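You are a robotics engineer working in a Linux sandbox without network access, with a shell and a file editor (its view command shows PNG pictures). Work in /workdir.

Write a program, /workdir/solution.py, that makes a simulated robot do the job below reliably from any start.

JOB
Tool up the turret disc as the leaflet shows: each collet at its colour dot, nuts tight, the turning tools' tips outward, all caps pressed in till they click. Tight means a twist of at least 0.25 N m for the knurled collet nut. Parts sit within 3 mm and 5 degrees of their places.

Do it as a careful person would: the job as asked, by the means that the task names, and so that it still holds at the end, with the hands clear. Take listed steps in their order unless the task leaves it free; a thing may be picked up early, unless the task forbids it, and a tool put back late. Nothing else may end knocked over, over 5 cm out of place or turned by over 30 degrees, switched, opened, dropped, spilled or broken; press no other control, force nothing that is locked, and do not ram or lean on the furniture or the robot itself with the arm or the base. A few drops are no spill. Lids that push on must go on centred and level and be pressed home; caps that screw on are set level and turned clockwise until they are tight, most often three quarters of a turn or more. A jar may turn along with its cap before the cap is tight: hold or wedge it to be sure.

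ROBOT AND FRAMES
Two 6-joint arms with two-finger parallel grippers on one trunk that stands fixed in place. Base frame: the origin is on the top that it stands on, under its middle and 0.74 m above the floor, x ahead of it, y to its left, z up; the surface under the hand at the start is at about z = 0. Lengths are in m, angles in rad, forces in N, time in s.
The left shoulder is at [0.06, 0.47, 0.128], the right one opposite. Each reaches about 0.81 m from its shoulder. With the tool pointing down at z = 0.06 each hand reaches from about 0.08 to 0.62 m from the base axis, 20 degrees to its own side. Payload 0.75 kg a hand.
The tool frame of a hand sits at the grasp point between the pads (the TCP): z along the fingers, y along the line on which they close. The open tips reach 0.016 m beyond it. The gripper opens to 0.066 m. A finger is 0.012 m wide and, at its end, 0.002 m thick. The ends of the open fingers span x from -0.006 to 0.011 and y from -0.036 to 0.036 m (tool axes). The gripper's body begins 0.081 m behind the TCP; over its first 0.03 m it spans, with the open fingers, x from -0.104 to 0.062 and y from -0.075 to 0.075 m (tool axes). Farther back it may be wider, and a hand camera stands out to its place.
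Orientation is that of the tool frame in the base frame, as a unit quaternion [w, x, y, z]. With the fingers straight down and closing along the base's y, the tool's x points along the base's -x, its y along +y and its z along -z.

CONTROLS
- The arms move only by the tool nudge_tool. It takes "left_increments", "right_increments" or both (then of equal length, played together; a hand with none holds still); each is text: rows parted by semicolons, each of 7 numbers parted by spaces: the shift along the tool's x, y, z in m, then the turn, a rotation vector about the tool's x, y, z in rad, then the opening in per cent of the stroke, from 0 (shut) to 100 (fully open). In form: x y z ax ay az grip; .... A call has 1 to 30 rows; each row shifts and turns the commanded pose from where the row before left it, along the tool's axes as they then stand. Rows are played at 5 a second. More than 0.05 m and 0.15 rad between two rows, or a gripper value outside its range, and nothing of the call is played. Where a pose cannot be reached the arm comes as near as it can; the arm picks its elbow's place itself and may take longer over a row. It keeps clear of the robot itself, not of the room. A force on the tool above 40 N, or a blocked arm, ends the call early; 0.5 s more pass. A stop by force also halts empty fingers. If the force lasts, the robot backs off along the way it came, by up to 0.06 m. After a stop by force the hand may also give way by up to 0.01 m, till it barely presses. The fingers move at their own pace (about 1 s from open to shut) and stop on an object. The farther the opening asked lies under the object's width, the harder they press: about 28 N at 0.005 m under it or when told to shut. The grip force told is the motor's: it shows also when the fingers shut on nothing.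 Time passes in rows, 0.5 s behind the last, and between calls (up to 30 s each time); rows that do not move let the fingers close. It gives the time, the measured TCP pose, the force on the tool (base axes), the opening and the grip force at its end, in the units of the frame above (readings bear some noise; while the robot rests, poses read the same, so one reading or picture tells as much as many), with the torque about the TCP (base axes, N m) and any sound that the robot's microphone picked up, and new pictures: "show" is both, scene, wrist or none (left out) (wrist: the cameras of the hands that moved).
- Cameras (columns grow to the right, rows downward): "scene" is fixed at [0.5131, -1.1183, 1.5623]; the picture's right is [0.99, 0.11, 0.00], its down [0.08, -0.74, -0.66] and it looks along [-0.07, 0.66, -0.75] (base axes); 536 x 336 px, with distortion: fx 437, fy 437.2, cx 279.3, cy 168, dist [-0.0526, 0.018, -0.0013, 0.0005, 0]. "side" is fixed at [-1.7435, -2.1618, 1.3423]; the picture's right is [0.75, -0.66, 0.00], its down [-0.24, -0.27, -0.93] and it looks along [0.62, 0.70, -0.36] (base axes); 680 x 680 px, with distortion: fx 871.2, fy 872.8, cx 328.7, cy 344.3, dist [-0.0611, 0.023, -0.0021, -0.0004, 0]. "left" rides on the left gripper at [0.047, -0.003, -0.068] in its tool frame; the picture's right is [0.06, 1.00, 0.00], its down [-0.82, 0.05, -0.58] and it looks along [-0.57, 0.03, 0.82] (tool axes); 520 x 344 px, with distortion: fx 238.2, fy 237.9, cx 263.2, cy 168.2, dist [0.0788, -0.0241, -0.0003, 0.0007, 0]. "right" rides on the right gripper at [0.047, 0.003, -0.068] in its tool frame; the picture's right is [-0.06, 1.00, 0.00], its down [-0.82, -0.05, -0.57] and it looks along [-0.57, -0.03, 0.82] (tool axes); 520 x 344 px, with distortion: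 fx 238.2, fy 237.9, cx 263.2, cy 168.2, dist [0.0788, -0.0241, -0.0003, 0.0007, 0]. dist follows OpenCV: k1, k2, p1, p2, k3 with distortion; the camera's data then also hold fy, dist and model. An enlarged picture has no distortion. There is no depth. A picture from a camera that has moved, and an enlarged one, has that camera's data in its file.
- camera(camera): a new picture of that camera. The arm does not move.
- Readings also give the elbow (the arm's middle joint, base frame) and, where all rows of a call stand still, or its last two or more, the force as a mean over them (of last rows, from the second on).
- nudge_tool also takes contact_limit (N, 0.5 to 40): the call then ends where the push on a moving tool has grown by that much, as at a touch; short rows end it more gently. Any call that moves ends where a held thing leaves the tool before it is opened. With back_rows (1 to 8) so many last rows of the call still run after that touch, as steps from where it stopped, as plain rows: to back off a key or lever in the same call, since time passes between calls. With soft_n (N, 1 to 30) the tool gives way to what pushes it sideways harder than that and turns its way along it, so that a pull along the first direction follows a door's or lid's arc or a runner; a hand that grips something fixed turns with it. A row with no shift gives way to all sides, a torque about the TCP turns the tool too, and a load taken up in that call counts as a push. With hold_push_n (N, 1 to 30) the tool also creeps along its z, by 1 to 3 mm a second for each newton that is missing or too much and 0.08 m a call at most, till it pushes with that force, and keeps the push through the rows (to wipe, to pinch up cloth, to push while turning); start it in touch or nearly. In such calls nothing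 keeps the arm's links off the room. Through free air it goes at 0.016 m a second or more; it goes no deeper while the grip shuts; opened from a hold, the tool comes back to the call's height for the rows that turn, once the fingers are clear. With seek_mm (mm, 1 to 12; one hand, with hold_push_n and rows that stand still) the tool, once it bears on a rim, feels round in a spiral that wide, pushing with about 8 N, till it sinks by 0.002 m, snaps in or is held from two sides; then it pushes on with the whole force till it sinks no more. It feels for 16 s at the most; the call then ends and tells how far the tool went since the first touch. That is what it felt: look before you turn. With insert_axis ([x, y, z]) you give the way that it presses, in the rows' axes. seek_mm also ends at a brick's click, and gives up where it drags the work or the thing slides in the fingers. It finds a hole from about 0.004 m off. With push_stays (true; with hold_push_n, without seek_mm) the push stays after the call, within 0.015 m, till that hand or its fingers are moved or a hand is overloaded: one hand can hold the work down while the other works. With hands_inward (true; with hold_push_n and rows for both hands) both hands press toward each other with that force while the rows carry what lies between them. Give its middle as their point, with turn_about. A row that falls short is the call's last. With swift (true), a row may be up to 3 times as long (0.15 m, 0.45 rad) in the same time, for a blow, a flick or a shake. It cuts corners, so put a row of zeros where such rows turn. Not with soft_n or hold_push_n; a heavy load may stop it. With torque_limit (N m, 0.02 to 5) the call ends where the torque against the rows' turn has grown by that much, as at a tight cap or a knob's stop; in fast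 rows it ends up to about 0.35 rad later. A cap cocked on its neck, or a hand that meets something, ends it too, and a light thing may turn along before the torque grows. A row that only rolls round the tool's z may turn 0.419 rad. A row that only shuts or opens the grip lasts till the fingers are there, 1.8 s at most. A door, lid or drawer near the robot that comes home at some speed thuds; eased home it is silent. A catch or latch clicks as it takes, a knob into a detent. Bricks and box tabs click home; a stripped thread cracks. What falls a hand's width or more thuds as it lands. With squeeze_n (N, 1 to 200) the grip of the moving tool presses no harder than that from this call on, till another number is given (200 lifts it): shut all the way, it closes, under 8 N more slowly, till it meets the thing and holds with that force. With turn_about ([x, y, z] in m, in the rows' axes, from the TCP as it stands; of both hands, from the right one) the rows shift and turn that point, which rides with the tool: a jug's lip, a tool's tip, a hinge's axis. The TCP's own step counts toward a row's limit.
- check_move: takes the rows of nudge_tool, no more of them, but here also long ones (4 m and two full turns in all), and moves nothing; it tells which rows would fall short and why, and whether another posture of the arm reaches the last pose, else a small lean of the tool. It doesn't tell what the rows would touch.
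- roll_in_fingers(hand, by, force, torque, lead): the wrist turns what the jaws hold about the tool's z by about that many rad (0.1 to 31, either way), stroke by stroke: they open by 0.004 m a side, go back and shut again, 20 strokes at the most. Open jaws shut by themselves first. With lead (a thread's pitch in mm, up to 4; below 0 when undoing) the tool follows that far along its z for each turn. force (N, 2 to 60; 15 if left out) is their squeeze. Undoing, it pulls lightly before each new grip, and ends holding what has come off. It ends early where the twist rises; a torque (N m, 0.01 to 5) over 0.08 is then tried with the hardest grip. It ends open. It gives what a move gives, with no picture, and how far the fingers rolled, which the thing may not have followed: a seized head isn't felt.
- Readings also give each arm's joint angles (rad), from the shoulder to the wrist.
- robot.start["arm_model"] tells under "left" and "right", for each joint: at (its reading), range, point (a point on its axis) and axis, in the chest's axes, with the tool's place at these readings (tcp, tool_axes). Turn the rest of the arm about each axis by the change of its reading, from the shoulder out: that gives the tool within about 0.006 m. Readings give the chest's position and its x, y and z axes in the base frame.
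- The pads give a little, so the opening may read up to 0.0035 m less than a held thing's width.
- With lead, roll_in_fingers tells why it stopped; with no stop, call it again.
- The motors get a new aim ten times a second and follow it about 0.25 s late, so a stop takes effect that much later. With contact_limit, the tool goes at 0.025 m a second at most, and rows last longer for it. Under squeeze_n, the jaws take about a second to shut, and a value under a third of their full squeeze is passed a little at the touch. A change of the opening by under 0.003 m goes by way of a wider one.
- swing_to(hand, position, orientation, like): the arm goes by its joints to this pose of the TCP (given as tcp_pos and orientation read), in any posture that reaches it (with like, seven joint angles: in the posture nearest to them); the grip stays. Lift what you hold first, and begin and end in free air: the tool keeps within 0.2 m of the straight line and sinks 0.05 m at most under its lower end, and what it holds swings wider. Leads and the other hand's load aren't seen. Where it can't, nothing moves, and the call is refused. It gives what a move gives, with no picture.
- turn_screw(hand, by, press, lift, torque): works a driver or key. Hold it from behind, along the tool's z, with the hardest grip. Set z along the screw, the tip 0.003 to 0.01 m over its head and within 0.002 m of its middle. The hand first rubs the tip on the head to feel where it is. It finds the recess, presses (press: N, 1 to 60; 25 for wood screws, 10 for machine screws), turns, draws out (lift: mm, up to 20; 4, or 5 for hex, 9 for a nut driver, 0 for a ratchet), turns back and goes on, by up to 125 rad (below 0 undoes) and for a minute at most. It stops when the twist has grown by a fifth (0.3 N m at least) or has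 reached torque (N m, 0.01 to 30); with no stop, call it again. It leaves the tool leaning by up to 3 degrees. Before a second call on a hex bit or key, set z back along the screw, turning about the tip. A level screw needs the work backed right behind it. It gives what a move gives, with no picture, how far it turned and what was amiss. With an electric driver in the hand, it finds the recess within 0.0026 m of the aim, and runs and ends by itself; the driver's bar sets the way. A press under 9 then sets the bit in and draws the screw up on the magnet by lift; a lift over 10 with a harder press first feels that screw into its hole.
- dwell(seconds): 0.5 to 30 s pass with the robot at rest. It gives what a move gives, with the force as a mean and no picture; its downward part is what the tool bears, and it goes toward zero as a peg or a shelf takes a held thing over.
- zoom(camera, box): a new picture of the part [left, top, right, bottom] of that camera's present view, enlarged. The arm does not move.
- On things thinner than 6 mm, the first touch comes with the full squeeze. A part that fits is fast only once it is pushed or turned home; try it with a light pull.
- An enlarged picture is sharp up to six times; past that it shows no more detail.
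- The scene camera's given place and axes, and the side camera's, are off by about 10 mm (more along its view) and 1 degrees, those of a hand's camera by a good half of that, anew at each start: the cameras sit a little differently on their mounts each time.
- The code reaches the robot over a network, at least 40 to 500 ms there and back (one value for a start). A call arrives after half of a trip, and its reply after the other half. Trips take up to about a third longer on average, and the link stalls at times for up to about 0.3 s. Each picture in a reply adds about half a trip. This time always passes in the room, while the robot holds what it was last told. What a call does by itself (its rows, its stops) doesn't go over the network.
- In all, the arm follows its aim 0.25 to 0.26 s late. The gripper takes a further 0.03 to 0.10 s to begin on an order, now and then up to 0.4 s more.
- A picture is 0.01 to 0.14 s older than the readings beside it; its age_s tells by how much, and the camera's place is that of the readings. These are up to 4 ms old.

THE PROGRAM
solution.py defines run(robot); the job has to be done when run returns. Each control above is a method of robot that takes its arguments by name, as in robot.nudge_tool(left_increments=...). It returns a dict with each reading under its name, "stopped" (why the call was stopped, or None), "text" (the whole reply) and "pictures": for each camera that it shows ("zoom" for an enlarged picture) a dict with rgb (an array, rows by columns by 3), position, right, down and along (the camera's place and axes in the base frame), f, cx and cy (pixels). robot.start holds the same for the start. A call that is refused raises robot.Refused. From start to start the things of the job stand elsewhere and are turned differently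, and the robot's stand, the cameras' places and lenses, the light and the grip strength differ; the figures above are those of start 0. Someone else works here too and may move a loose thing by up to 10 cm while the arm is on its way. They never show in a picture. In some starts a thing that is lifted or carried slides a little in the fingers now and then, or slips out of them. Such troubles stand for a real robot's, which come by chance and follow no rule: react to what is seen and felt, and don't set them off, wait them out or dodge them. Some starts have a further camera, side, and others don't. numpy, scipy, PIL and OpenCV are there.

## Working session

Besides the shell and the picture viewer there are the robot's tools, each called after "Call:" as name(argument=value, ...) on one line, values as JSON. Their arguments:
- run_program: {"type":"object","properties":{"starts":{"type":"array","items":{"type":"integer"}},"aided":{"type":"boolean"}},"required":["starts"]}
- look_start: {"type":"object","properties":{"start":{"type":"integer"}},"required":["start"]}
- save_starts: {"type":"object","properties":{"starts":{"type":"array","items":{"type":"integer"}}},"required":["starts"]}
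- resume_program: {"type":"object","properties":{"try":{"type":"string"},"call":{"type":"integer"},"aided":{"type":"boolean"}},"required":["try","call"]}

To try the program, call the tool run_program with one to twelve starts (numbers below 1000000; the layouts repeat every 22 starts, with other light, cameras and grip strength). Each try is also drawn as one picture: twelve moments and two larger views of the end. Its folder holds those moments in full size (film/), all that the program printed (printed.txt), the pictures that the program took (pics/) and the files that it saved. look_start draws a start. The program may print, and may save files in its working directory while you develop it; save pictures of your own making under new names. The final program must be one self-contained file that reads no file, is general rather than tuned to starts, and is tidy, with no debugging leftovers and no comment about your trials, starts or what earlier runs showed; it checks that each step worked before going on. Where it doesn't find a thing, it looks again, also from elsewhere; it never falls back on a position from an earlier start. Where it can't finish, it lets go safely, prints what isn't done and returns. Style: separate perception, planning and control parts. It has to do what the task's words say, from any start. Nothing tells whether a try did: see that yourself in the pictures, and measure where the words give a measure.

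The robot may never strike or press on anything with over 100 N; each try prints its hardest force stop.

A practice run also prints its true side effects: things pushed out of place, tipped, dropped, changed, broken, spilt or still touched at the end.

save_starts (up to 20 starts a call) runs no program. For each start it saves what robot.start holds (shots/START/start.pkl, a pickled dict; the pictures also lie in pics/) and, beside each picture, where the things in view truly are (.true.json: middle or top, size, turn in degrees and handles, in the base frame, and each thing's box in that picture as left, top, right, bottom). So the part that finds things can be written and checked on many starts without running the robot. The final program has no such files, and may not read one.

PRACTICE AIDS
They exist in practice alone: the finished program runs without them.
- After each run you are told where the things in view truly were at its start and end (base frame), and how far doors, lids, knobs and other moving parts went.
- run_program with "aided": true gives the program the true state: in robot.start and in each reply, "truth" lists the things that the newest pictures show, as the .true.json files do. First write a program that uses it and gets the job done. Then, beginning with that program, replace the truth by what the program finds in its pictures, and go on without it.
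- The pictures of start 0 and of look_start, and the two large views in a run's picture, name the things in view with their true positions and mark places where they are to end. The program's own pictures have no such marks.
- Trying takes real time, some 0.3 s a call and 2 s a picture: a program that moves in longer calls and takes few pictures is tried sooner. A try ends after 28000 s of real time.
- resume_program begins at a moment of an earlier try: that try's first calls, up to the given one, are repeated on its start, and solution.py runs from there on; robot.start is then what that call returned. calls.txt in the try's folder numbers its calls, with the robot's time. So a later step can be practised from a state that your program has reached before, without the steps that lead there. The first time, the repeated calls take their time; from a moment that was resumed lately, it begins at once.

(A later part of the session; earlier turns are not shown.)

View /workdir/tmp/v.png

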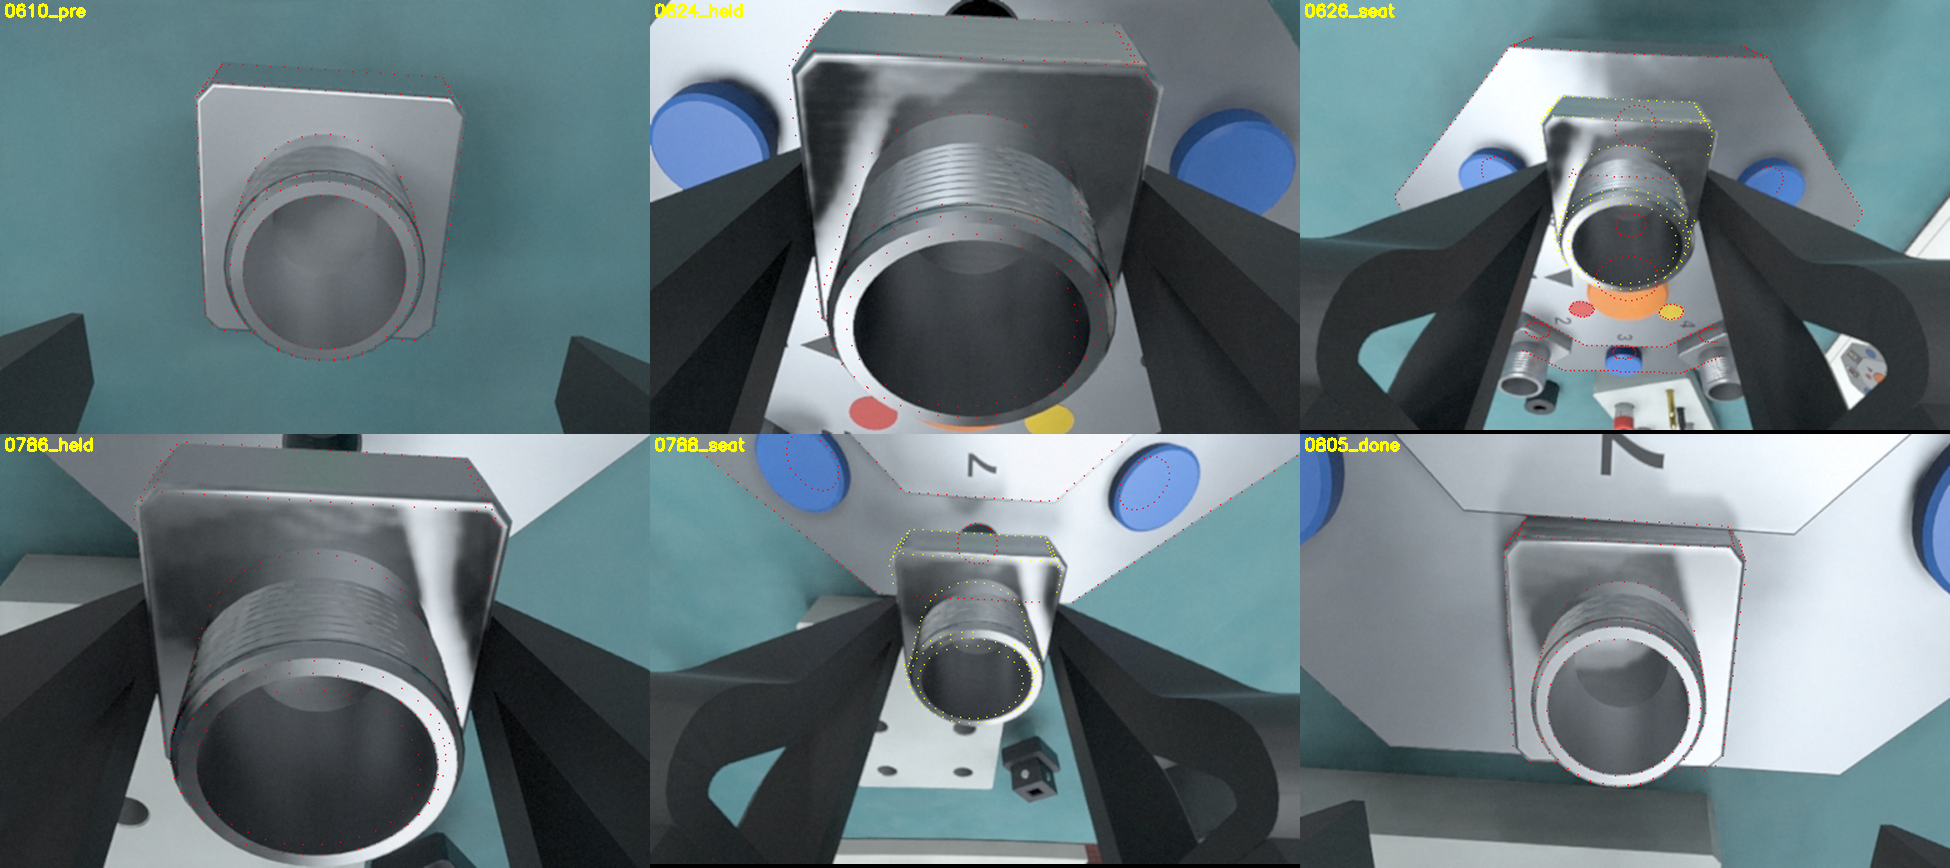

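```bash
cd /workdir; wc -l src/*.py; cat tmp/mk.sh; ls runs | tail -8
```

```text
   278 src/a_geometry.py
   113 src/b_kinematics.py
   194 src/c_view.py
   239 src/d_catalogue.py
    45 src/e_fitting.py
    55 src/f_calibration.py
    79 src/g_world.py
   192 src/h_search.py
    53 src/i_survey.py
    48 src/j_tracking.py
   101 src/k_clearance.py
   217 src/l_grasps.py
    71 src/m_lookout.py
   191 src/n_routes.py
    32 src/o_strokes.py
   234 src/p_arm.py
   138 src/q_scout.py
   110 src/r_handling.py
   179 src/s_fitter.py
   130 src/t_job.py
  2699 total
#!/bin/bash
# usage: mk.sh [extra.py]  -> solution.py = src/*.py (+ extra)
cd /workdir; python - "$@" <<'P'
import glob,sys
parts=[open(f).read().strip('\n') for f in sorted(glob.glob('src/*.py'))+sys.argv[1:]]
open('solution.py','w').write('\n\n\n'.join(parts)+'\n')
P
python -m py_compile solution.py && wc -l solution.py
032_start134
033_start134
033_start136
034_start134
035_start134
035_start136
035_start137
035_start138
```

```bash
cd /workdir; cat src/a_geometry.py src/b_kinematics.py src/c_view.py src/d_catalogue.py
```

```text
import copy
import itertools
import math
from collections import Counter
from functools import cached_property, lru_cache
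from typing import NamedTuple

import cv2
import numpy as np
from scipy.optimize import linear_sum_assignment
from scipy.spatial import ConvexHull
from scipy.spatial.transform import Rotation

MM = 0.001
DEG = math.pi / 180
X_AXIS, Y_AXIS, UP = np.eye(3)
POINTING_DOWN = np.diag([-1.0, 1, -1, 1])


# =============================================================================
# Geometry
# =============================================================================

def unit(v):
    v = np.asarray(v, float)
    return v / np.maximum(np.linalg.norm(v, axis=-1, keepdims=True), 1e-12)


def rot(vector):
    """Rotation matrix of a rotation vector."""
    return cv2.Rodrigues(np.asarray(vector, float))[0]


def rotvec(matrix):
    return Rotation.from_matrix(matrix).as_rotvec()


def pose(position=(0, 0, 0), axes=np.eye(3)):
    frame = np.eye(4)
    frame[:3, :3] = axes
    frame[:3, 3] = position
    return frame


def shift(x=0.0, y=0.0, z=0.0):
    return pose((x, y, z))


def turn(axis, angle):
    return pose(axes=rot(np.asarray(axis, float) * angle))


def twist(values):
    """Pose from a shift and a rotation vector."""
    return pose(values[:3], rot(values[3:6]))


def untwist(frame):
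    return np.concatenate([frame[:3, 3], rotvec(frame[:3, :3])])


def inverse(frame):
    return pose(-frame[:3, :3].T @ frame[:3, 3], frame[:3, :3].T)


def adjoint(frame):
    """Takes a small twist given in the frame to the same motion given in its parent."""
    axes = frame[:3, :3]
    return np.block([[axes, np.cross(frame[:3, 3], axes, axisb=0, axisc=0)], [np.zeros((3, 3)), axes]])


def apply(frame, points):
    return np.asarray(points) @ frame[:3, :3].T + frame[:3, 3]


def angle_between(a, b):
    return math.acos(np.clip(unit(a) @ unit(b), -1, 1))


def wrap(angle, period=2 * math.pi):
    return (angle + period / 2) % period - period / 2


def ramp(value, start, end):
    """0 up to start, then growing with the square to 1 at end."""
    return np.maximum((value - start) / (end - start), 0) ** 2


def blend(a, b, share):
    """The pose that lies a share of the way along the straight line from a to b."""
    return a @ twist(untwist(inverse(a) @ b) * share)


def swing(a, b):
    """Smallest rotation that takes direction a to direction b."""
    axis = np.cross(unit(a), unit(b))
    if np.linalg.norm(axis) < 1e-9:
        axis = np.cross(a, X_AXIS if abs(unit(a)[0]) < 0.9 else Y_AXIS)
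    return rot(unit(axis) * angle_between(a, b))


def heading(frame):
    return math.atan2(frame[1, 0], frame[0, 0])


def rectangle(half_x, half_y, corner=0.0):
    """Anticlockwise outline, with its corners cut off if asked."""
    x, y, c = half_x, half_y, corner
    if not corner:
        return np.array([(x, y), (-x, y), (-x, -y), (x, -y)])
    return np.array([(x, y - c), (x - c, y), (c - x, y), (-x, y - c),
                     (-x, c - y), (c - x, -y), (x - c, -y), (x, c - y)])


def regular(sides, apothem):
    angles = (np.arange(sides) + 0.5) * 2 * math.pi / sides
    return np.column_stack([np.cos(angles), np.sin(angles)]) * apothem / math.cos(math.pi / sides)


class Solid:
    """A convex piece of a body: its faces' planes, and points along its edges."""

    def __init__(self, corners, colour, spacing):
        hull = ConvexHull(corners)
        planes = np.unique(np.round(hull.equations, 6), axis=0)
        self.normals, self.offsets = planes[:, :3], -planes[:, 3]
        self.corners = corners[hull.vertices]
        self.colour = colour
        skin = [self.corners]
        for face, (ends, beside) in enumerate(zip(hull.simplices, hull.neighbors)):
            for k, other in enumerate(beside):
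                if other > face and hull.equations[face, :3] @ hull.equations[other, :3] < 0.999:
                    a, b = corners[np.delete(ends, k)]
                    skin.append(np.linspace(a, b, int(np.linalg.norm(b - a) / spacing) + 2)[1:-1])
        self.skin = np.vstack(skin)


class Shape:
    """A body as convex solids plus points along the edges that a camera can see.

    The builders take millimetres; everything stored is in metres.
    """

    def __init__(self, spacing=2.0):
        self.spacing = spacing
        self.edges = np.zeros((0, 13))   # point, tangent, the two faces' normals, weight
        self.cones = []                  # round faces, whose outline depends on the view
        self.solids = []
        self.colour = "steel"

    def in_colour(self, colour):
        """Set the colour of the solids that are added next."""
        self.colour = colour
        return self

    def _add(self, points, tangents, normal_a, normal_b, weight):
        columns = np.broadcast_arrays(points * MM, tangents, normal_a, normal_b)
        rows = np.hstack(columns + (np.full((len(points), 1), weight),))
        self.edges = np.vstack([self.edges, rows])

    def line(self, start, end, normal_a, normal_b, weight=1.0):
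        start, end = np.asarray(start, float), np.asarray(end, float)
        count = max(1, round(np.linalg.norm(end - start) / self.spacing))
        steps = (np.arange(count)[:, None] + 0.5) / count
        self._add(start + steps * (end - start), unit(end - start), unit(normal_a), unit(normal_b), weight)
        return self

    def outline(self, corners, z, weight=1.0):
        """A polygon drawn on, or cut into, an upward face."""
        for a, b in zip(corners, np.roll(corners, -1, axis=0)):
            self.line((*a, z), (*b, z), UP, UP, weight)
        return self

    def circle(self, radius, z, centre=(0, 0), faces=((0, 1), (0, 1)), weight=1.0):
        """A ring edge; faces gives the (radial, axial) normals on its two sides."""
        count = max(16, round(2 * math.pi * radius / self.spacing))
        angles = np.arange(count) * 2 * math.pi / count
        radial = np.column_stack([np.cos(angles), np.sin(angles), np.zeros(count)])
        normals = [unit(radial * out + UP * up) for out, up in faces]
        self._add(radial * radius + (*centre, z), np.cross(UP, radial), *normals, weight)
        return self

    def solid(self, corners):
        self.solids.append(Solid(np.asarray(corners, float) * MM, self.colour, 1.5 * self.spacing * MM))
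        return self

    def box(self, xs, ys, zs):
        return self.solid(list(itertools.product(xs, ys, zs)))

    def prism(self, corners, bottom, top, weight=1.0, foot=1.0):
        corners = np.asarray(corners, float)
        following = np.roll(corners, -1, axis=0)
        sides = unit(np.cross(np.pad(following - corners, ((0, 0), (0, 1))), UP))
        for i, (a, b) in enumerate(zip(corners, following)):
            self.line((*a, top), (*b, top), UP, sides[i], weight)
            if foot:
                self.line((*a, bottom), (*b, bottom), -UP, sides[i], weight * foot)
            self.line((*a, bottom), (*a, top), sides[i - 1], sides[i], weight)
        return self.solid([(*c, z) for c in corners for z in (bottom, top)])

    def lathe(self, profile, centre=(0, 0), weight=1.0):
        """A convex turned body; profile lists (radius, z) from the bottom up."""
        profile = np.asarray(profile, float)
        steps = np.diff(profile, axis=0)
        normals = np.vstack([(0, -1), unit(steps[:, ::-1] * (1, -1)), (0, 1)])
        for i, (radius, z) in enumerate(profile):
            self.circle(radius, z, centre, normals[i:i + 2], weight)
        for a, b, normal in zip(profile, profile[1:], normals[1:]):
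            count = round(np.linalg.norm(b - a) / self.spacing)
            if count:
                along = a + (np.arange(count)[:, None] + 0.5) / count * (b - a)
                self.cones.append((along * MM, normal, np.array([*centre, 0]) * MM, weight))
        ring = regular(16, 0.99)
        return self.solid([(*(c * radius + centre), z) for radius, z in profile for c in ring])

    @cached_property
    def corners(self):
        return np.vstack([solid.corners for solid in self.solids])

    @cached_property
    def skin(self):
        return np.vstack([solid.skin for solid in self.solids])

    @cached_property
    def bounds(self):
        return np.array([self.corners.min(axis=0), self.corners.max(axis=0)])

    @cached_property
    def middle(self):
        return self.bounds.mean(axis=0)

    @cached_property
    def radius(self):
        return np.linalg.norm(self.corners - self.middle, axis=1).max()

    def hides(self, points, eye, margin=0.0):
        """Whether the body, grown by margin, lies between the eye and each point."""
        rays = eye - points
        lengths = np.linalg.norm(rays, axis=1)
        rays = rays / lengths[:, None]
        hidden = np.zeros(len(points), bool)
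        for solid in self.solids:
            slope = solid.normals @ rays.T
            slope[np.abs(slope) < 1e-9] = 1e-9
            reach = (solid.offsets[:, None] + margin - solid.normals @ points.T) / slope
            enter = np.where(slope < 0, reach, 0).max(axis=0, initial=0)
            leave = np.where(slope > 0, reach, lengths).min(axis=0)
            leave = np.minimum(leave, lengths)
            hidden |= leave - enter > 1.5 * MM
        return hidden

    @cached_property
    def planes(self):
        """All solids' planes, padded to the same number for each."""
        most = max(len(solid.offsets) for solid in self.solids)
        return np.array([np.resize(np.column_stack([solid.normals, solid.offsets]), (most, 4)) for solid in self.solids])

    def distance_to(self, points):
        """About how far each point is from the body; negative inside."""
        return (self.planes[..., :3] @ points.T - self.planes[..., 3:]).max(axis=1).min(axis=0)

    def seen_from(self, eye):
        """Points, tangents and weights of the edges that are visible from the eye."""
        sight = unit(eye - self.edges[:, :3])
        facing = np.maximum((sight * self.edges[:, 6:9]).sum(1), (sight * self.edges[:, 9:12]).sum(1))
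        rows = [self.edges[facing > 0.03][:, [0, 1, 2, 3, 4, 5, 12]]]
        for along, (out, up), centre, weight in self.cones:
            x, y, z = eye - centre
            radius, height = along[0]
            cosine = (out * radius - up * (z - height)) / (out * math.hypot(x, y) + 1e-12)
            if abs(cosine) < 1:
                for angle in math.atan2(y, x) + np.array([1, -1]) * math.acos(cosine):
                    radial = np.array([math.cos(angle), math.sin(angle), 0])
                    points = centre + along[:, :1] * radial + along[:, 1:] * UP
                    rows.append(np.hstack([points, np.tile([*(out * UP - up * radial), weight], (len(points), 1))]))
        rows = np.vstack(rows)
        rows = rows[~self.hides(rows[:, :3], eye)]
        return rows[:, :3], rows[:, 3:6], rows[:, 6]
# =============================================================================
# Geometry: the arms
# =============================================================================

class Chain:
    """One arm's kinematics, and the calibration that turns readings into true poses."""

    # Joint offsets, joint sag per N m, then the camera's shift and turn on its mount.
    ERROR_SPREAD = np.array([1 * DEG, 0.5 * DEG, 0.5 * DEG, 3 * DEG, 2 * DEG, 3 * DEG]
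                            + [0.001 * DEG, 0.05 * DEG, 0.1 * DEG, 0.3 * DEG, 0.3 * DEG, 0.3 * DEG]
                            + [4 * MM, 4 * MM, 8 * MM, 0.5 * DEG, 0.5 * DEG, 0.5 * DEG])

    def __init__(self, start, side):
        model = start["arm_model"][side]
        joints = [0, 1, 3, 4, 5, 6]
        points = np.array(model["point"])[joints] + start["chest position"]
        mirror = math.copysign(1, model["axis"][0][2])
        self.side = side
        self.signs = np.array([mirror, 1, 1, mirror, 1, mirror])
        self.limits = np.sort(np.array(model["range"])[joints] * self.signs[:, None], axis=1)
        self.shoulder = points[1]
        self.upper = np.linalg.norm(points[2] - points[1])
        self.fore = np.linalg.norm(points[4] - points[2])
        self.hand = np.linalg.norm(np.add(model["tcp"], start["chest position"]) - points[4])
        elbow = points[2] - points[1]
        outward = rot(UP * mirror * model["at"][0]) @ X_AXIS
        self.crank = math.atan2(elbow @ outward, elbow[2]) - model["at"][1]
        self.mount = inverse(self.read_tool(start)) @ View(start["pictures"][side]).frame
        self.errors = np.zeros(len(self.ERROR_SPREAD))
        self.calibrated = False
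        self.camera_gains = np.ones(3, np.float32)

    def read_tool(self, reply):
        w, x, y, z = reply[self.side + "_orientation"]
        return pose(reply[self.side + "_tcp_pos"], Rotation.from_quat([x, y, z, w]).as_matrix())

    def read_joints(self, reply):
        return np.delete(reply[self.side + "_joint angles"], 2) * self.signs

    def links(self, q):
        """A point on each joint's axis, the axes, and the tool's pose."""
        yawed = rot(UP * q[0])
        elbow = self.shoulder + yawed @ rot(Y_AXIS * (q[1] + self.crank))[:, 2] * self.upper
        fore = yawed @ rot(Y_AXIS * (q[1] + q[2]))
        wrist = elbow + fore[:, 2] * self.fore
        rolled = fore @ rot(UP * q[3])
        tool = rolled @ rot(Y_AXIS * q[4]) @ rot(UP * q[5])
        points = np.array([self.shoulder, self.shoulder, elbow, wrist, wrist, wrist])
        axes = np.array([UP, yawed[:, 1], yawed[:, 1], fore[:, 2], rolled[:, 1], tool[:, 2]])
        return points, axes, pose(wrist + tool[:, 2] * self.hand, tool)

    def stretch(self, tools):
        """How far the wrist is from the shoulder, as a share of the straight arm."""
        wrists = tools[..., :3, 3] - tools[..., :3, 2] * self.hand - self.shoulder
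        return np.linalg.norm(wrists, axis=-1) / (self.upper + self.fore)

    def joints_for(self, tools):
        """Joint angles for one or many poses, elbow up and wrist unflipped; the nearest if out of reach."""
        x, y, z = np.moveaxis(tools[..., :3, 3] - tools[..., :3, 2] * self.hand - self.shoulder, -1, 0)
        span = np.clip(self.stretch(tools), 0.02, 1 - 1e-6) * (self.upper + self.fore)
        slope = np.arctan2(np.hypot(x, y), z)
        upper = slope - np.arccos((span ** 2 + self.upper ** 2 - self.fore ** 2) / (2 * span * self.upper))
        fore = slope + np.arccos((span ** 2 + self.fore ** 2 - self.upper ** 2) / (2 * span * self.fore))
        yaw = np.arctan2(y, x)
        across = np.stack([-np.sin(yaw), np.cos(yaw), 0 * yaw], axis=-1)
        along = np.stack([np.cos(yaw) * np.sin(fore), np.sin(yaw) * np.sin(fore), np.cos(fore)], axis=-1)
        wrist = np.stack([np.cross(across, along), across, along], axis=-2) @ tools[..., :3, :3]
        return np.stack([yaw, upper - self.crank, fore - upper + self.crank,
                         np.arctan2(wrist[..., 1, 2], wrist[..., 0, 2]), np.arccos(np.clip(wrist[..., 2, 2], -1, 1)),
                         np.arctan2(wrist[..., 2, 1], -wrist[..., 2, 0])], axis=-1)

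    def strain(self, tools):
< truncated lines 351-516 >
...       pale = saturation < 62
        yellow = (hue > 16) & (hue < 36) & (saturation > 110) & (value > 45)
        return {"table": table, "yellow": yellow, "gold": yellow,
                "red": ((hue < 6) | (hue > 172)) & (saturation > 110) & (value > 60),
                "orange": (hue >= 6) & (hue <= 16) & (saturation > 140) & (value > 80),
                "green": (hue > 54) & (hue < 78) & (saturation > 95) & (value > 45),
                "blue": (hue > 101) & (hue < 125) & (saturation > 105) & (value > 55),
                "black": ~table & (value < 92) & ((saturation < 105) | (value < 45)),
                "white": pale & (value > 125), "grey": pale & (value > 55), "steel": pale & (value > 55)}


class HandView(View):
    """A hand camera's picture, placed by the arm's calibration, with the fingers masked out."""

    def __init__(self, picture, chain, reply):
        super().__init__(picture)
        self.chain = chain
        self.read_frame = self.frame
        self.joints = chain.read_joints(reply)
        self.gap = reply[chain.side + "_finger_gap"]
        self.relocate()

    def relocate(self):
        self.frame = self.chain.true_camera(self.read_frame, self.joints)
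        self.gains = self.chain.camera_gains
        fingers = self.paint([(finger_shape(round(self.gap / MM, 1)), self.frame @ inverse(self.chain.true_mount()))])
        margin = int(self.focal[0] / (110 if self.chain.calibrated else 22))
        self.blocked = cv2.dilate(fingers, np.ones((2 * margin + 1, 2 * margin + 1))) > 0
        self.__dict__.pop("colours", None)


def outline_in(view, shape, in_camera, others=()):
    """The shape's visible edge points with their pixels, picture normals and weights.

    others lists (shape, pose in the camera) of things that may stand in the way.
    """
    points, tangents, weights = shape.seen_from(inverse(in_camera)[:3, 3])
    spots = apply(in_camera, points)
    pixels = view.project(spots)
    steps = view.project(apply(in_camera, points + tangents * 1e-4)) - pixels
    keep = view.shows(pixels) & (spots[:, 2] > 0.01)
    middle = apply(in_camera, shape.middle)
    for other, frame in others:
        centre = apply(frame, other.middle)
        nearest = middle * np.clip(centre @ middle / (middle @ middle), 0, 1)
        if np.linalg.norm(centre - nearest) < other.radius + shape.radius:
            back = inverse(frame)
            keep[keep] = ~other.hides(apply(back, spots[keep]), back[:3, 3])
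    return points[keep], pixels[keep], unit(steps[keep, ::-1] * (1, -1)), weights[keep]


def match_edges(view, shape, in_camera, reach, others=()):
    """For each visible edge point, the picture's best edge within reach pixels.

    Returns the points, their normals, the matched pixels, the matches' weights
    and the points' own weights.
    """
    points, pixels, normals, weights = outline_in(view, shape, in_camera, others)
    if not len(points):
        return points, normals, pixels, weights, weights
    reach = max(2, int(round(reach)))
    strength = view.edge_profiles(pixels, normals, reach + 1)
    left, middle, right = strength[:, :-2], strength[:, 1:-1], strength[:, 2:]
    offsets = np.arange(-reach, reach + 1)
    quality = np.clip((middle - view.grain) / (middle + view.grain), 0, 1) * ((middle >= left) & (middle > right))
    best = np.argmax(quality * np.exp(-0.5 * (offsets / (0.7 * reach)) ** 2), axis=1)
    pick = np.arange(len(points)), best
    fine = 0.5 * (left - right)[pick] / np.minimum((left - 2 * middle + right)[pick], -1e-6)
    found = pixels + normals * (offsets[best] + np.clip(fine, -0.5, 0.5))[:, None]
    return points, normals, found, weights * quality[pick] * view.shows(found), weights
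# =============================================================================
# The job's things (sizes in millimetres, each part from its foot up)
# =============================================================================

HUB_HEIGHT = 8.5
DISC_LEVEL = 59.8
COLLET_STATIONS = {"red": 2, "yellow": 4, "green": 7}


def station(number, radius=101.7, height=0.0):
    """A station's place on the disc's face, with x pointing outward."""
    return turn(UP, (number - 1) * 45 * DEG) @ shift(radius * MM, 0, height * MM)


def dot(colour):
    return station(COLLET_STATIONS[colour], 46, HUB_HEIGHT)


def disc_shape():
    shape = Shape(4.0).in_colour("grey").prism(regular(8, 133.2), -40, 0, foot=0)
    shape.prism(regular(8, 78), 0, HUB_HEIGHT, foot=0).circle(21, HUB_HEIGHT)
    shape.spacing = 2.5
    for number in range(1, 9):
        shape.circle(10.2, 0, station(number)[:2, 3] / MM)
    for colour in COLLET_STATIONS:
        shape.circle(8.6, HUB_HEIGHT, dot(colour)[:2, 3] / MM, weight=2)
    return shape


def plate_shape():
    shape = Shape(4.0).in_colour("white").prism(rectangle(78.6, 118.9), -36.5, 0, foot=0.3)
    for centre in itertools.product((-42.1, 42.1), (-82.2, 0, 82.2)):
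        shape.circle(10.5, 0, centre)
    return shape


def leaflet_shape():
    shape, face = Shape(8.0).in_colour("white"), (-260, 0, 143)
    corners = np.array([(0, -210, 0), (0, 210, 0), (143, 210, 260), (143, -210, 260)])
    for a, b in zip(corners, np.roll(corners, -1, axis=0)):
        shape.line(a, b, face, face)
    return shape.solid([*corners, (195, -210, 0), (195, 210, 0)])


def mast_shape():
    shape = Shape(6.0).in_colour("grey").lathe([(52, 0), (52, 45)]).in_colour("black").lathe([(45, 45), (34, 115)])
    return shape.solid([(x + back, y, z) for back, z, size in ((0, 100, 22), (-190, 700, 60)) for x, y in regular(8, size)])


def arm_base_shape():
    shape = Shape(5.0).in_colour("black").prism(regular(8, 100), 0, 8).lathe([(66, 8), (63, 80)])
    return shape.lathe([(52, 80), (45, 150)]).box((-185, -60), (-55, 55), (0, 62))


PAD_X = 3.0 * MM
TIP_Z = 16.0 * MM
PAD = shift(PAD_X, 0, TIP_Z - 5 * MM)


@lru_cache(maxsize=None)
def finger_shape(gap):
    """Both fingers in the tool's frame; the edges are those that the camera sees of open ones."""
    shape = Shape(2.0).in_colour("black")
    tip = [(8.1, 0, 16), (8.1, 1.7, 16), (-1.7, 0, 16), (-1.7, 1.7, 16)]
    middle = [(18.9, 3, -29), (18.9, 15.2, -29), (-9.5, 0, -29), (-9.5, 14, -29)]
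    root = [(26, 4, -68), (26, 21, -68), (-16, 0, -68), (-16, 21, -68)]
    for side in (1, -1):
        a, b, c = ((np.array(ring) + (0, gap / 2, 0)) * (1, side, 1) for ring in (tip, middle, root))
        shape.line(a[1], b[1], -UP, -UP).line(a[2], b[2], -UP, -UP)
        shape.line(a[0], a[2], -UP, -UP, 4).line(a[0], a[1], -UP, -UP, 4)
        shape.solid([*a, *b]).solid([*b, *c])
    return shape


@lru_cache(maxsize=None)
def hand_shape(gap):
    """The room that the whole hand takes, a little more than it looks."""
    shape = Shape(5.0).box((-26, 33), (-79, 79), (-109, -66)).box((20, 66), (-22, 22), (-100, -61))
    shape.box((-119, -50), (-31, 31), (-146, -84)).box((-60, 39), (-39, 39), (-235, -95))
    shape.spacing = 2.0
    rings = [((8.1, -2), 1.7, 16), ((22, -25), 27, -45), ((26, -26), 30, -68)]
    for side in (1, -1):
        shape.solid([(x, side * (gap / 2 + y), z) for xs, thickness, z in rings for x in xs for y in (0, thickness)])
    return shape


def cap_shape(colour, stem, neck, head, top, bevel):
    shape = Shape(2.0).in_colour(colour).lathe([(stem, 0), (stem, neck)])
    return shape.lathe([(head, neck), (head, top - bevel), (head - bevel, top)])


def holder_shape(colour):
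    shape = Shape(2.5).lathe([(9, 0), (9, 32)], weight=0.5)
    return shape.in_colour(colour).prism(rectangle(23, 23, 2.5), 32, 50)


def collet_shape(colour, mouth):
    shape = Shape(1.5).lathe([(9.5, 0), (12.5, 23.8)], weight=0.5)
    return shape.in_colour(colour).lathe([(12.5, 23.8), (12.5, 33.2), (11.55, 35)]).circle(mouth, 35)


def drill_shape(colour, radius, length, point):
    shape = Shape(2.0).in_colour(colour).lathe([(radius, 0), (radius, length - point)])
    return shape.solid([(x, y, length - point) for x, y in regular(8, radius * 0.9)] + [(0, 0, length)])


def nut_shape():
    shape = Shape(2.0).in_colour("black").lathe([(20.5, 0), (20.5, 25.1), (19.7, 26)])
    return shape.circle(9.2, 26).circle(16, 0, faces=((0, -1), (0, -1)))


def turning_tool_shape(colour, insert):
    shape = Shape(1.5).in_colour(colour).box((-6, 6), (-6, 6), (0, 66)).box((0, 13.5), (-6, 6), (54, 66))
    corners = np.array([(-6, 0, 0), (6, 0, 0), (6, 0, 54), (13.5, 0, 54), (13.5, 0, 66), (-6, 0, 66)])
    faces, side = [-UP, X_AXIS, -UP, X_AXIS, UP, -X_AXIS], 6 * Y_AXIS
    for i, (a, b) in enumerate(zip(corners, np.roll(corners, -1, axis=0))):
        shape.line(a + side, b + side, faces[i], side).line(a - side, b - side, faces[i], -side)
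        shape.line(a - side, a + side, faces[i - 1], faces[i])
    return shape.in_colour("gold").prism(insert, 66, 70).circle(1.9, 70, (11.7, 0), weight=0.5)


class Band(NamedTuple):
    """A stretch of a part's axis that the fingers can take: round, or flat on `sides` sides."""
    bottom: float
    top: float
    width: float
    sides: int = 0
    cost: float = 0.0


class Kind:
    """A sort of thing.

    symmetry is how often it looks the same in a turn about its axis (0: always).
    rests lists the (tilt, spin) in degrees at which it can lie on a level surface.
    """

    def __init__(self, name, shape, colour, symmetry, rests=((0, 0),), bands=(), level=None):
        self.name, self.shape, self.colour, self.symmetry, self.bands = name, shape, colour, symmetry, bands
        self.rests = []
        for tilt, spin in rests:
            tipped = turn(Y_AXIS, tilt * DEG) @ turn(UP, spin * DEG)
            x, y, _ = apply(tipped, shape.middle)
            height = -apply(tipped, shape.corners)[:, 2].min() if level is None else level
            self.rests.append(shift(-x, -y, height) @ tipped)
        self.level = self.rests[0][2, 3]
        self.stands = np.ptp(shape.corners[shape.corners[:, 2] < MM, 0]) > 15 * MM or len(rests) == 1
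        self.free_rests = self.rests if self.stands else self.rests[1:]

    def twins(self, frame, round_count=24):
        """The poses that look the same as the given one."""
        count = self.symmetry or round_count
        return np.array([frame @ turn(UP, 2 * math.pi * k / count) for k in range(count)])

    def headings(self, rest, step):
        """The turns about the vertical that give different looks to a resting pose."""
        upright = abs(rest[2, 2]) > 0.99
        if upright and not self.symmetry:
            return [0.0]
        return np.arange(0, 2 * math.pi / (self.symmetry if upright else 1) - 1e-6, step)


def tilts(*angles):
    return [(angle, 0) for angle in angles]


DISC = Kind("disc", disc_shape(), "grey", 1, level=DISC_LEVEL * MM)
PLATE = Kind("plate", plate_shape(), "white", 2)
RACK = Kind("rack", Shape(3.0).in_colour("white").prism(rectangle(60.1, 117.9), -29, 0, foot=0.3), "white", 2)
LEAFLET = Kind("leaflet", leaflet_shape(), "white", 1)
MAST = Kind("mast", mast_shape(), "black", 1)
ARM_BASE = Kind("arm base", arm_base_shape(), "black", 1)

BLUE_CAP = Kind("blue cap", cap_shape("blue", 8.8, 13.5, 16, 24.1, 1.55), "blue", 0,
                tilts(0, 62.6, 90, 180), [Band(13.5, 22.5, 32), Band(0, 13.5, 18, cost=1)])
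ORANGE_CAP = Kind("orange cap", cap_shape("orange", 19.9, 10.4, 26, 22.8, 2.1), "orange", 0,
                  tilts(0, 60, 90, 180), [Band(10.4, 21, 52), Band(0, 10.4, 39.8, cost=1)])
CAPS = (BLUE_CAP, ORANGE_CAP)
FLANGE, SHANK = Band(32, 50, 46, 4), Band(0, 32, 18, cost=3)
COLLET_HOLDER = Kind("collet holder", holder_shape("steel").lathe([(16, 50), (16, 73), (15.1, 74)]).circle(13, 74),
                     "steel", 4,
                     tilts(0, 66.4, 90, 108, 180), [FLANGE, Band(50, 73, 32, cost=1.5), SHANK])
TURNING_HOLDER = Kind("turning holder", holder_shape("black").prism(rectangle(16, 16), 50, 74).outline(rectangle(7.2, 7.2), 74),
                      "black", 4, tilts(0, 66.4, 90, 106, 180), [FLANGE, Band(50, 74, 32, 4), SHANK])
COLLETS = {colour: Kind(colour + " collet", collet_shape(colour, mouth), colour, 0, tilts(0, 86, 180),
                        [Band(22, 34, 25), Band(0, 20, 22.5, cost=2)])
           for colour, mouth in (("red", 5.2), ("yellow", 6.2), ("green", 7.2))}
SPOT_DRILL = Kind("spot drill", drill_shape("gold", 4, 66, 4), "gold", 0, tilts(0, 90), [Band(0, 62, 8)])
TWIST_DRILL = Kind("twist drill", drill_shape("black", 5, 76, 3), "black", 0, tilts(0, 90), [Band(0, 73, 10)])
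REAMER = Kind("reamer", drill_shape("steel", 6, 74, 1), "steel", 0, tilts(0, 90), [Band(0, 73, 12)])
NUT = Kind("nut", nut_shape(), "black", 0, tilts(0, 90, 180), [Band(0, 25, 41.5)])
NUT_OPENING = 54
NUT_LEAD = 1.7
TOOL_RESTS = [(0, 0), (90, 90), (90, -90), (90, 180), (76, 0)]
TOOL_BANDS = [Band(0, 65, 12, 4)]
FACING_TOOL = Kind("facing tool", turning_tool_shape("black", [(23.1, 0), (12, 5.7), (1.9, 0), (12, -5.7)]), "black", 1,
                   TOOL_RESTS, TOOL_BANDS)
THREADING_TOOL = Kind("threading tool", turning_tool_shape("steel", [(21.5, 0), (7.2, 5.9), (7.2, -5.9)]), "steel", 1,
                      TOOL_RESTS, TOOL_BANDS)

# The rack has one row of holes for the collets and one for the tools: where a thing's foot is in each.
RACK_ROWS = [(tuple(COLLETS.values()), [shift(-33 * MM, y * MM, -9 * MM) for y in (-75, 0, 75)]),
             ((SPOT_DRILL, TWIST_DRILL, REAMER, FACING_TOOL, THREADING_TOOL),
              [shift(32.5 * MM, y * MM, -25 * MM) for y in (-96, -48, 0, 48, 96)])]
RACKED = [kind for row, _ in RACK_ROWS for kind in row]


class Step(NamedTuple):
    """One part's fitting: its station (0: the middle), and its foot's height above the disc there.

    entry is how far it is let in, and proud how much of that is left when its own weight has done its part;
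    over is how far before that it is already passing round something.
    """
    kind: Kind
    number: int
    height: float
    entry: float
    proud: float = 0.0
    seat: Kind = DISC
    over: float = 0.0

    @property
    def place(self):
        return station(self.number, height=self.height) if self.number else shift(z=self.height * MM)

    def __str__(self):
        return f"the {self.kind.name} " + (f"at station {self.number}" if self.number else "in the middle")


DRILLS = {"green": REAMER, "yellow": TWIST_DRILL, "red": SPOT_DRILL}
STEPS = ([Step(ORANGE_CAP, 0, 0, 8.5, 2)]
         + [Step(BLUE_CAP, number, -11, 11, 2) for number in (3, 6, 8)]
         + [Step(COLLET_HOLDER, number, -32, 32) for number in (4, 2, 7)]
         + [Step(TURNING_HOLDER, number, -32, 32) for number in (5, 1)]
         + [Step(COLLETS[colour], COLLET_STATIONS[colour], 18.4, 24, 0, COLLET_HOLDER) for colour in COLLETS]
         + [Step(DRILLS[colour], COLLET_STATIONS[colour], 18, 35.4, 0, COLLETS[colour]) for colour in COLLETS]
         + [Step(NUT, number, 31, 17, 5.5, COLLET_HOLDER, 49) for number in (7, 4, 2)]
         + [Step(FACING_TOOL, 1, 18, 24, 0, TURNING_HOLDER), Step(THREADING_TOOL, 5, 18, 24, 0, TURNING_HOLDER)])
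PARTS = [step.kind for step in STEPS]
```

```bash
cd /workdir; sed -n 68,200p src/b_kinematics.py; sed -n 1,130p src/c_view.py
```

```text
        return np.stack([yaw, upper - self.crank, fore - upper + self.crank,
                         np.arctan2(wrist[..., 1, 2], wrist[..., 0, 2]), np.arccos(np.clip(wrist[..., 2, 2], -1, 1)),
                         np.arctan2(wrist[..., 2, 1], -wrist[..., 2, 0])], axis=-1)

    def strain(self, tools):
        """How awkward each pose is for the arm; infinite where it should not go."""
        q, stretch = self.joints_for(tools), self.stretch(tools)
        inside = ((q > self.limits[:, 0] + 0.12) & (q < self.limits[:, 1] - 0.12)).all(axis=-1)
        possible = inside & (stretch < 0.98) & (q[..., 4] > 14 * DEG) & (np.abs(q[..., 0]) < 2.2)
        cost = (ramp(stretch, 0.91, 0.98) * 2 + ramp(q[..., 4], 40 * DEG, 14 * DEG) * 2
                + ramp(np.abs(q[..., 3]), 0.8, 2.9) * 2 + ramp(np.abs(q[..., 5]), 0.5, 2.9) * 0.6)
        return np.where(possible, cost, np.inf)

    def correction(self, q, errors):
        """The motion, in the base frame, from the pose that is read to the true one."""
        points, axes, tool = self.links(q)
        shoulder, elbow, wrist = points[1:4]
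        centres = np.array([shoulder, 0.4 * shoulder + 0.6 * elbow, 0.65 * elbow + 0.35 * wrist,
                            0.15 * elbow + 0.85 * wrist, 0.75 * wrist + 0.25 * tool[:3, 3],
                            apply(tool, (-0.01, 0, -0.09))])
        weights = np.array([0, 7.7, 3.1, 4.0, 2.0, 6.4])
        carried = np.cumsum(weights[::-1])[::-1, None]
        moments = np.cumsum((centres * weights[:, None])[::-1], axis=0)[::-1] - points * carried
        torques = moments[:, 0] * axes[:, 1] - moments[:, 1] * axes[:, 0]
        motion = np.eye(4)
        for point, axis, angle in zip(points, axes, errors[:6] + errors[6:12] * torques):
            turned = rot(axis * angle)
            motion = motion @ pose(point - turned @ point, turned)
        return motion

    def true_tool(self, read, q):
        return self.correction(q, self.errors) @ read

    def true_mount(self, errors=None):
        return self.mount @ twist((self.errors if errors is None else errors)[12:])

    def true_camera(self, read, q, errors=None):
        errors = self.errors if errors is None else errors
        return self.correction(q, errors) @ read @ twist(errors[12:])

    def reading_for(self, true):
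        """The pose that must be read for the tool to be truly at the given one."""
        read = true
        for _ in range(3):
            read = inverse(self.correction(self.joints_for(read), self.errors)) @ true
        return read
# =============================================================================
# Perception: pictures and edge fitting
# =============================================================================

COLOURS = ["table", "grey", "white", "steel", "black", "red", "orange", "yellow", "gold", "green", "blue"]
TABLE_COLOUR = np.array([70, 112, 113], np.float32)


class View:
    """A picture with its lens; frame is the camera's pose (right, down, along)."""

    def __init__(self, picture):
        self.rgb = np.ascontiguousarray(picture["rgb"], np.uint8)
        self.height, self.width = self.rgb.shape[:2]
        self.focal = np.array([picture["f"], picture.get("fy", picture["f"])], float)
        self.centre = np.array([picture["cx"], picture["cy"]], float)
        self.dist = np.array(picture.get("dist", np.zeros(5)), float)
        axes = np.column_stack([picture["right"], picture["down"], picture["along"]])
        self.frame = pose(picture["position"], Rotation.from_matrix(axes).as_matrix())
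        self.blocked = np.zeros((self.height, self.width), bool)
        self.gains = np.ones(3, np.float32)

    @cached_property
    def tones(self):
        return cv2.GaussianBlur(np.log(self.rgb.astype(np.float32) + 25), (0, 0), 0.7)

    def project(self, points):
        """Pixels of points that are given in the camera's frame."""
        xy = points[..., :2] / np.maximum(points[..., 2:], 1e-3)
        x, y = xy[..., 0], xy[..., 1]
        k1, k2, p1, p2, _ = self.dist
        r2 = np.minimum(x * x + y * y, 2.5)
        scale = 1 + k1 * r2 + k2 * r2 * r2
        bent = np.stack([x * scale + 2 * p1 * x * y + p2 * (r2 + 2 * x * x),
                         y * scale + 2 * p2 * x * y + p1 * (r2 + 2 * y * y)], axis=-1)
        return bent * self.focal + self.centre

    def pixels(self, points):
        return self.project(apply(inverse(self.frame), points))

    def rays(self, pixels):
        """Directions in the camera's frame, scaled to unit depth."""
        lens = np.array([[self.focal[0], 0, self.centre[0]], [0, self.focal[1], self.centre[1]], [0, 0, 1]])
        xy = cv2.undistortPoints(np.asarray(pixels, float).reshape(-1, 1, 2), lens, self.dist)[:, 0]
        return np.column_stack([xy, np.ones(len(xy))])

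    def on_level(self, pixels, z):
        """Where the rays through the pixels meet the level plane at height z."""
        rays = self.rays(pixels) @ self.frame[:3, :3].T
        eye = self.frame[:3, 3]
        return eye + rays * ((z - eye[2]) / np.minimum(rays[:, 2], -1e-3))[:, None]

    def shows(self, pixels, border=2):
        u, v = np.rint(np.clip(pixels, -1e4, 1e4)).astype(int).T
        inside = (u >= border) & (v >= border) & (u < self.width - border) & (v < self.height - border)
        return inside & ~self.blocked[np.clip(v, 0, self.height - 1), np.clip(u, 0, self.width - 1)]

    @cached_property
    def grain(self):
        """The edge strength that plain surfaces show."""
        steps = np.linalg.norm(self.tones[::3, 2:] - self.tones[::3, :-2], axis=2)[~self.blocked[::3, 1:-1]] / 2
        return max(0.008, 1.3 * np.median(steps))

    def edge_profiles(self, pixels, normals, reach):
        """Edge strength along each normal, from -reach to reach pixels."""
        steps = np.arange(-reach - 1, reach + 2)[None, :, None]
        total = 0
        for aside in (-1.2, 0, 1.2):
            spots = pixels[:, None] + steps * normals[:, None] + aside * (normals[:, ::-1] * (1, -1))[:, None]
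            total = total + cv2.remap(self.tones, spots.astype(np.float32), None, cv2.INTER_LINEAR,
                                      borderMode=cv2.BORDER_REPLICATE)
        return np.linalg.norm(total[:, 2:] - total[:, :-2], axis=2) / 6

    @cached_property
    def edge_maps(self):
        """For each of eight directions, how surely an edge runs that way near each pixel."""
        smooth = cv2.GaussianBlur(self.tones, (0, 0), 0.7)
        blur = max(1.0, self.focal[0] / 300)
        dx, dy = cv2.Sobel(smooth, -1, 1, 0) / 8, cv2.Sobel(smooth, -1, 0, 1) / 8
        xx, yy, xy = (dx * dx).sum(2), (dy * dy).sum(2), (dx * dy).sum(2)
        strength = np.sqrt(xx + yy)
        direction = 0.5 * np.arctan2(2 * xy, xx - yy)
        floor = 1.3 * self.grain
        quality = np.clip((strength - floor) / (strength + floor), 0, 1) * ~self.blocked
        return np.array([cv2.GaussianBlur(quality * np.cos(direction - k * math.pi / 8) ** 8, (0, 0), blur) * blur ** 0.7
                         for k in range(8)], np.float32)

    def box_round(self, pixels, most_zoom):
        """A part of the picture, of its own proportions, that holds the pixels."""
        size = np.array([self.width, self.height])
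        low, high = pixels.min(axis=0) - 4, pixels.max(axis=0) + 4
        span = size * np.clip(((high - low) / size).max(), 1 / most_zoom, 1)
        corner = np.clip((low + high - span) / 2, 0, size - span)
        return [int(value) for value in (*corner, *(corner + span))]

    def silhouette(self, solid, frame, floor):
        """Corner pixels of the area that a solid covers above a level, or None if it is out of sight."""
        spots = apply(frame, solid.skin)
        spots = apply(inverse(self.frame), spots[spots[:, 2] > floor])
        spots = spots[np.abs(spots[:, :2]).max(axis=1) < 3 * spots[:, 2]]
        return cv2.convexHull(np.rint(self.project(spots)).astype(np.int32)) if len(spots) > 2 else None

    def paint(self, bodies, floor=-np.inf):
        """A picture of the colour numbers that these (shape, pose) would show; 0 where there is none."""
        canvas = np.zeros((self.height, self.width), np.uint8)
        for shape, frame in bodies:
            eye = apply(inverse(frame), self.frame[:3, 3])
            for solid in sorted(shape.solids, key=lambda s: -(s.normals @ eye - s.offsets).max()):
                corners = self.silhouette(solid, frame, floor)
                if corners is not None:
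                    cv2.fillConvexPoly(canvas, corners, COLOURS.index(solid.colour))
        return canvas

    def table_colour(self):
        hue, saturation, value = cv2.split(cv2.cvtColor(self.rgb, cv2.COLOR_RGB2HSV))
        return self.rgb[(abs(hue - 90.0) < 12) & (saturation > 60) & (value > 50) & ~self.blocked]

    @cached_property
    def colours(self):
        """For each colour's name, the pixels that may be of that colour."""
        rgb = cv2.GaussianBlur(self.rgb, (0, 0), 0.7) * self.gains
        hsv = cv2.cvtColor(np.clip(rgb, 0, 255).astype(np.uint8), cv2.COLOR_RGB2HSV)
        hue, saturation, value = cv2.split(hsv)
        table = (hue > 80) & (hue < 99) & (saturation > 62) & (value > 38)
        pale = saturation < 62
        yellow = (hue > 16) & (hue < 36) & (saturation > 110) & (value > 45)
        return {"table": table, "yellow": yellow, "gold": yellow,
                "red": ((hue < 6) | (hue > 172)) & (saturation > 110) & (value > 60),
                "orange": (hue >= 6) & (hue <= 16) & (saturation > 140) & (value > 80),
                "green": (hue > 54) & (hue < 78) & (saturation > 95) & (value > 45),
```

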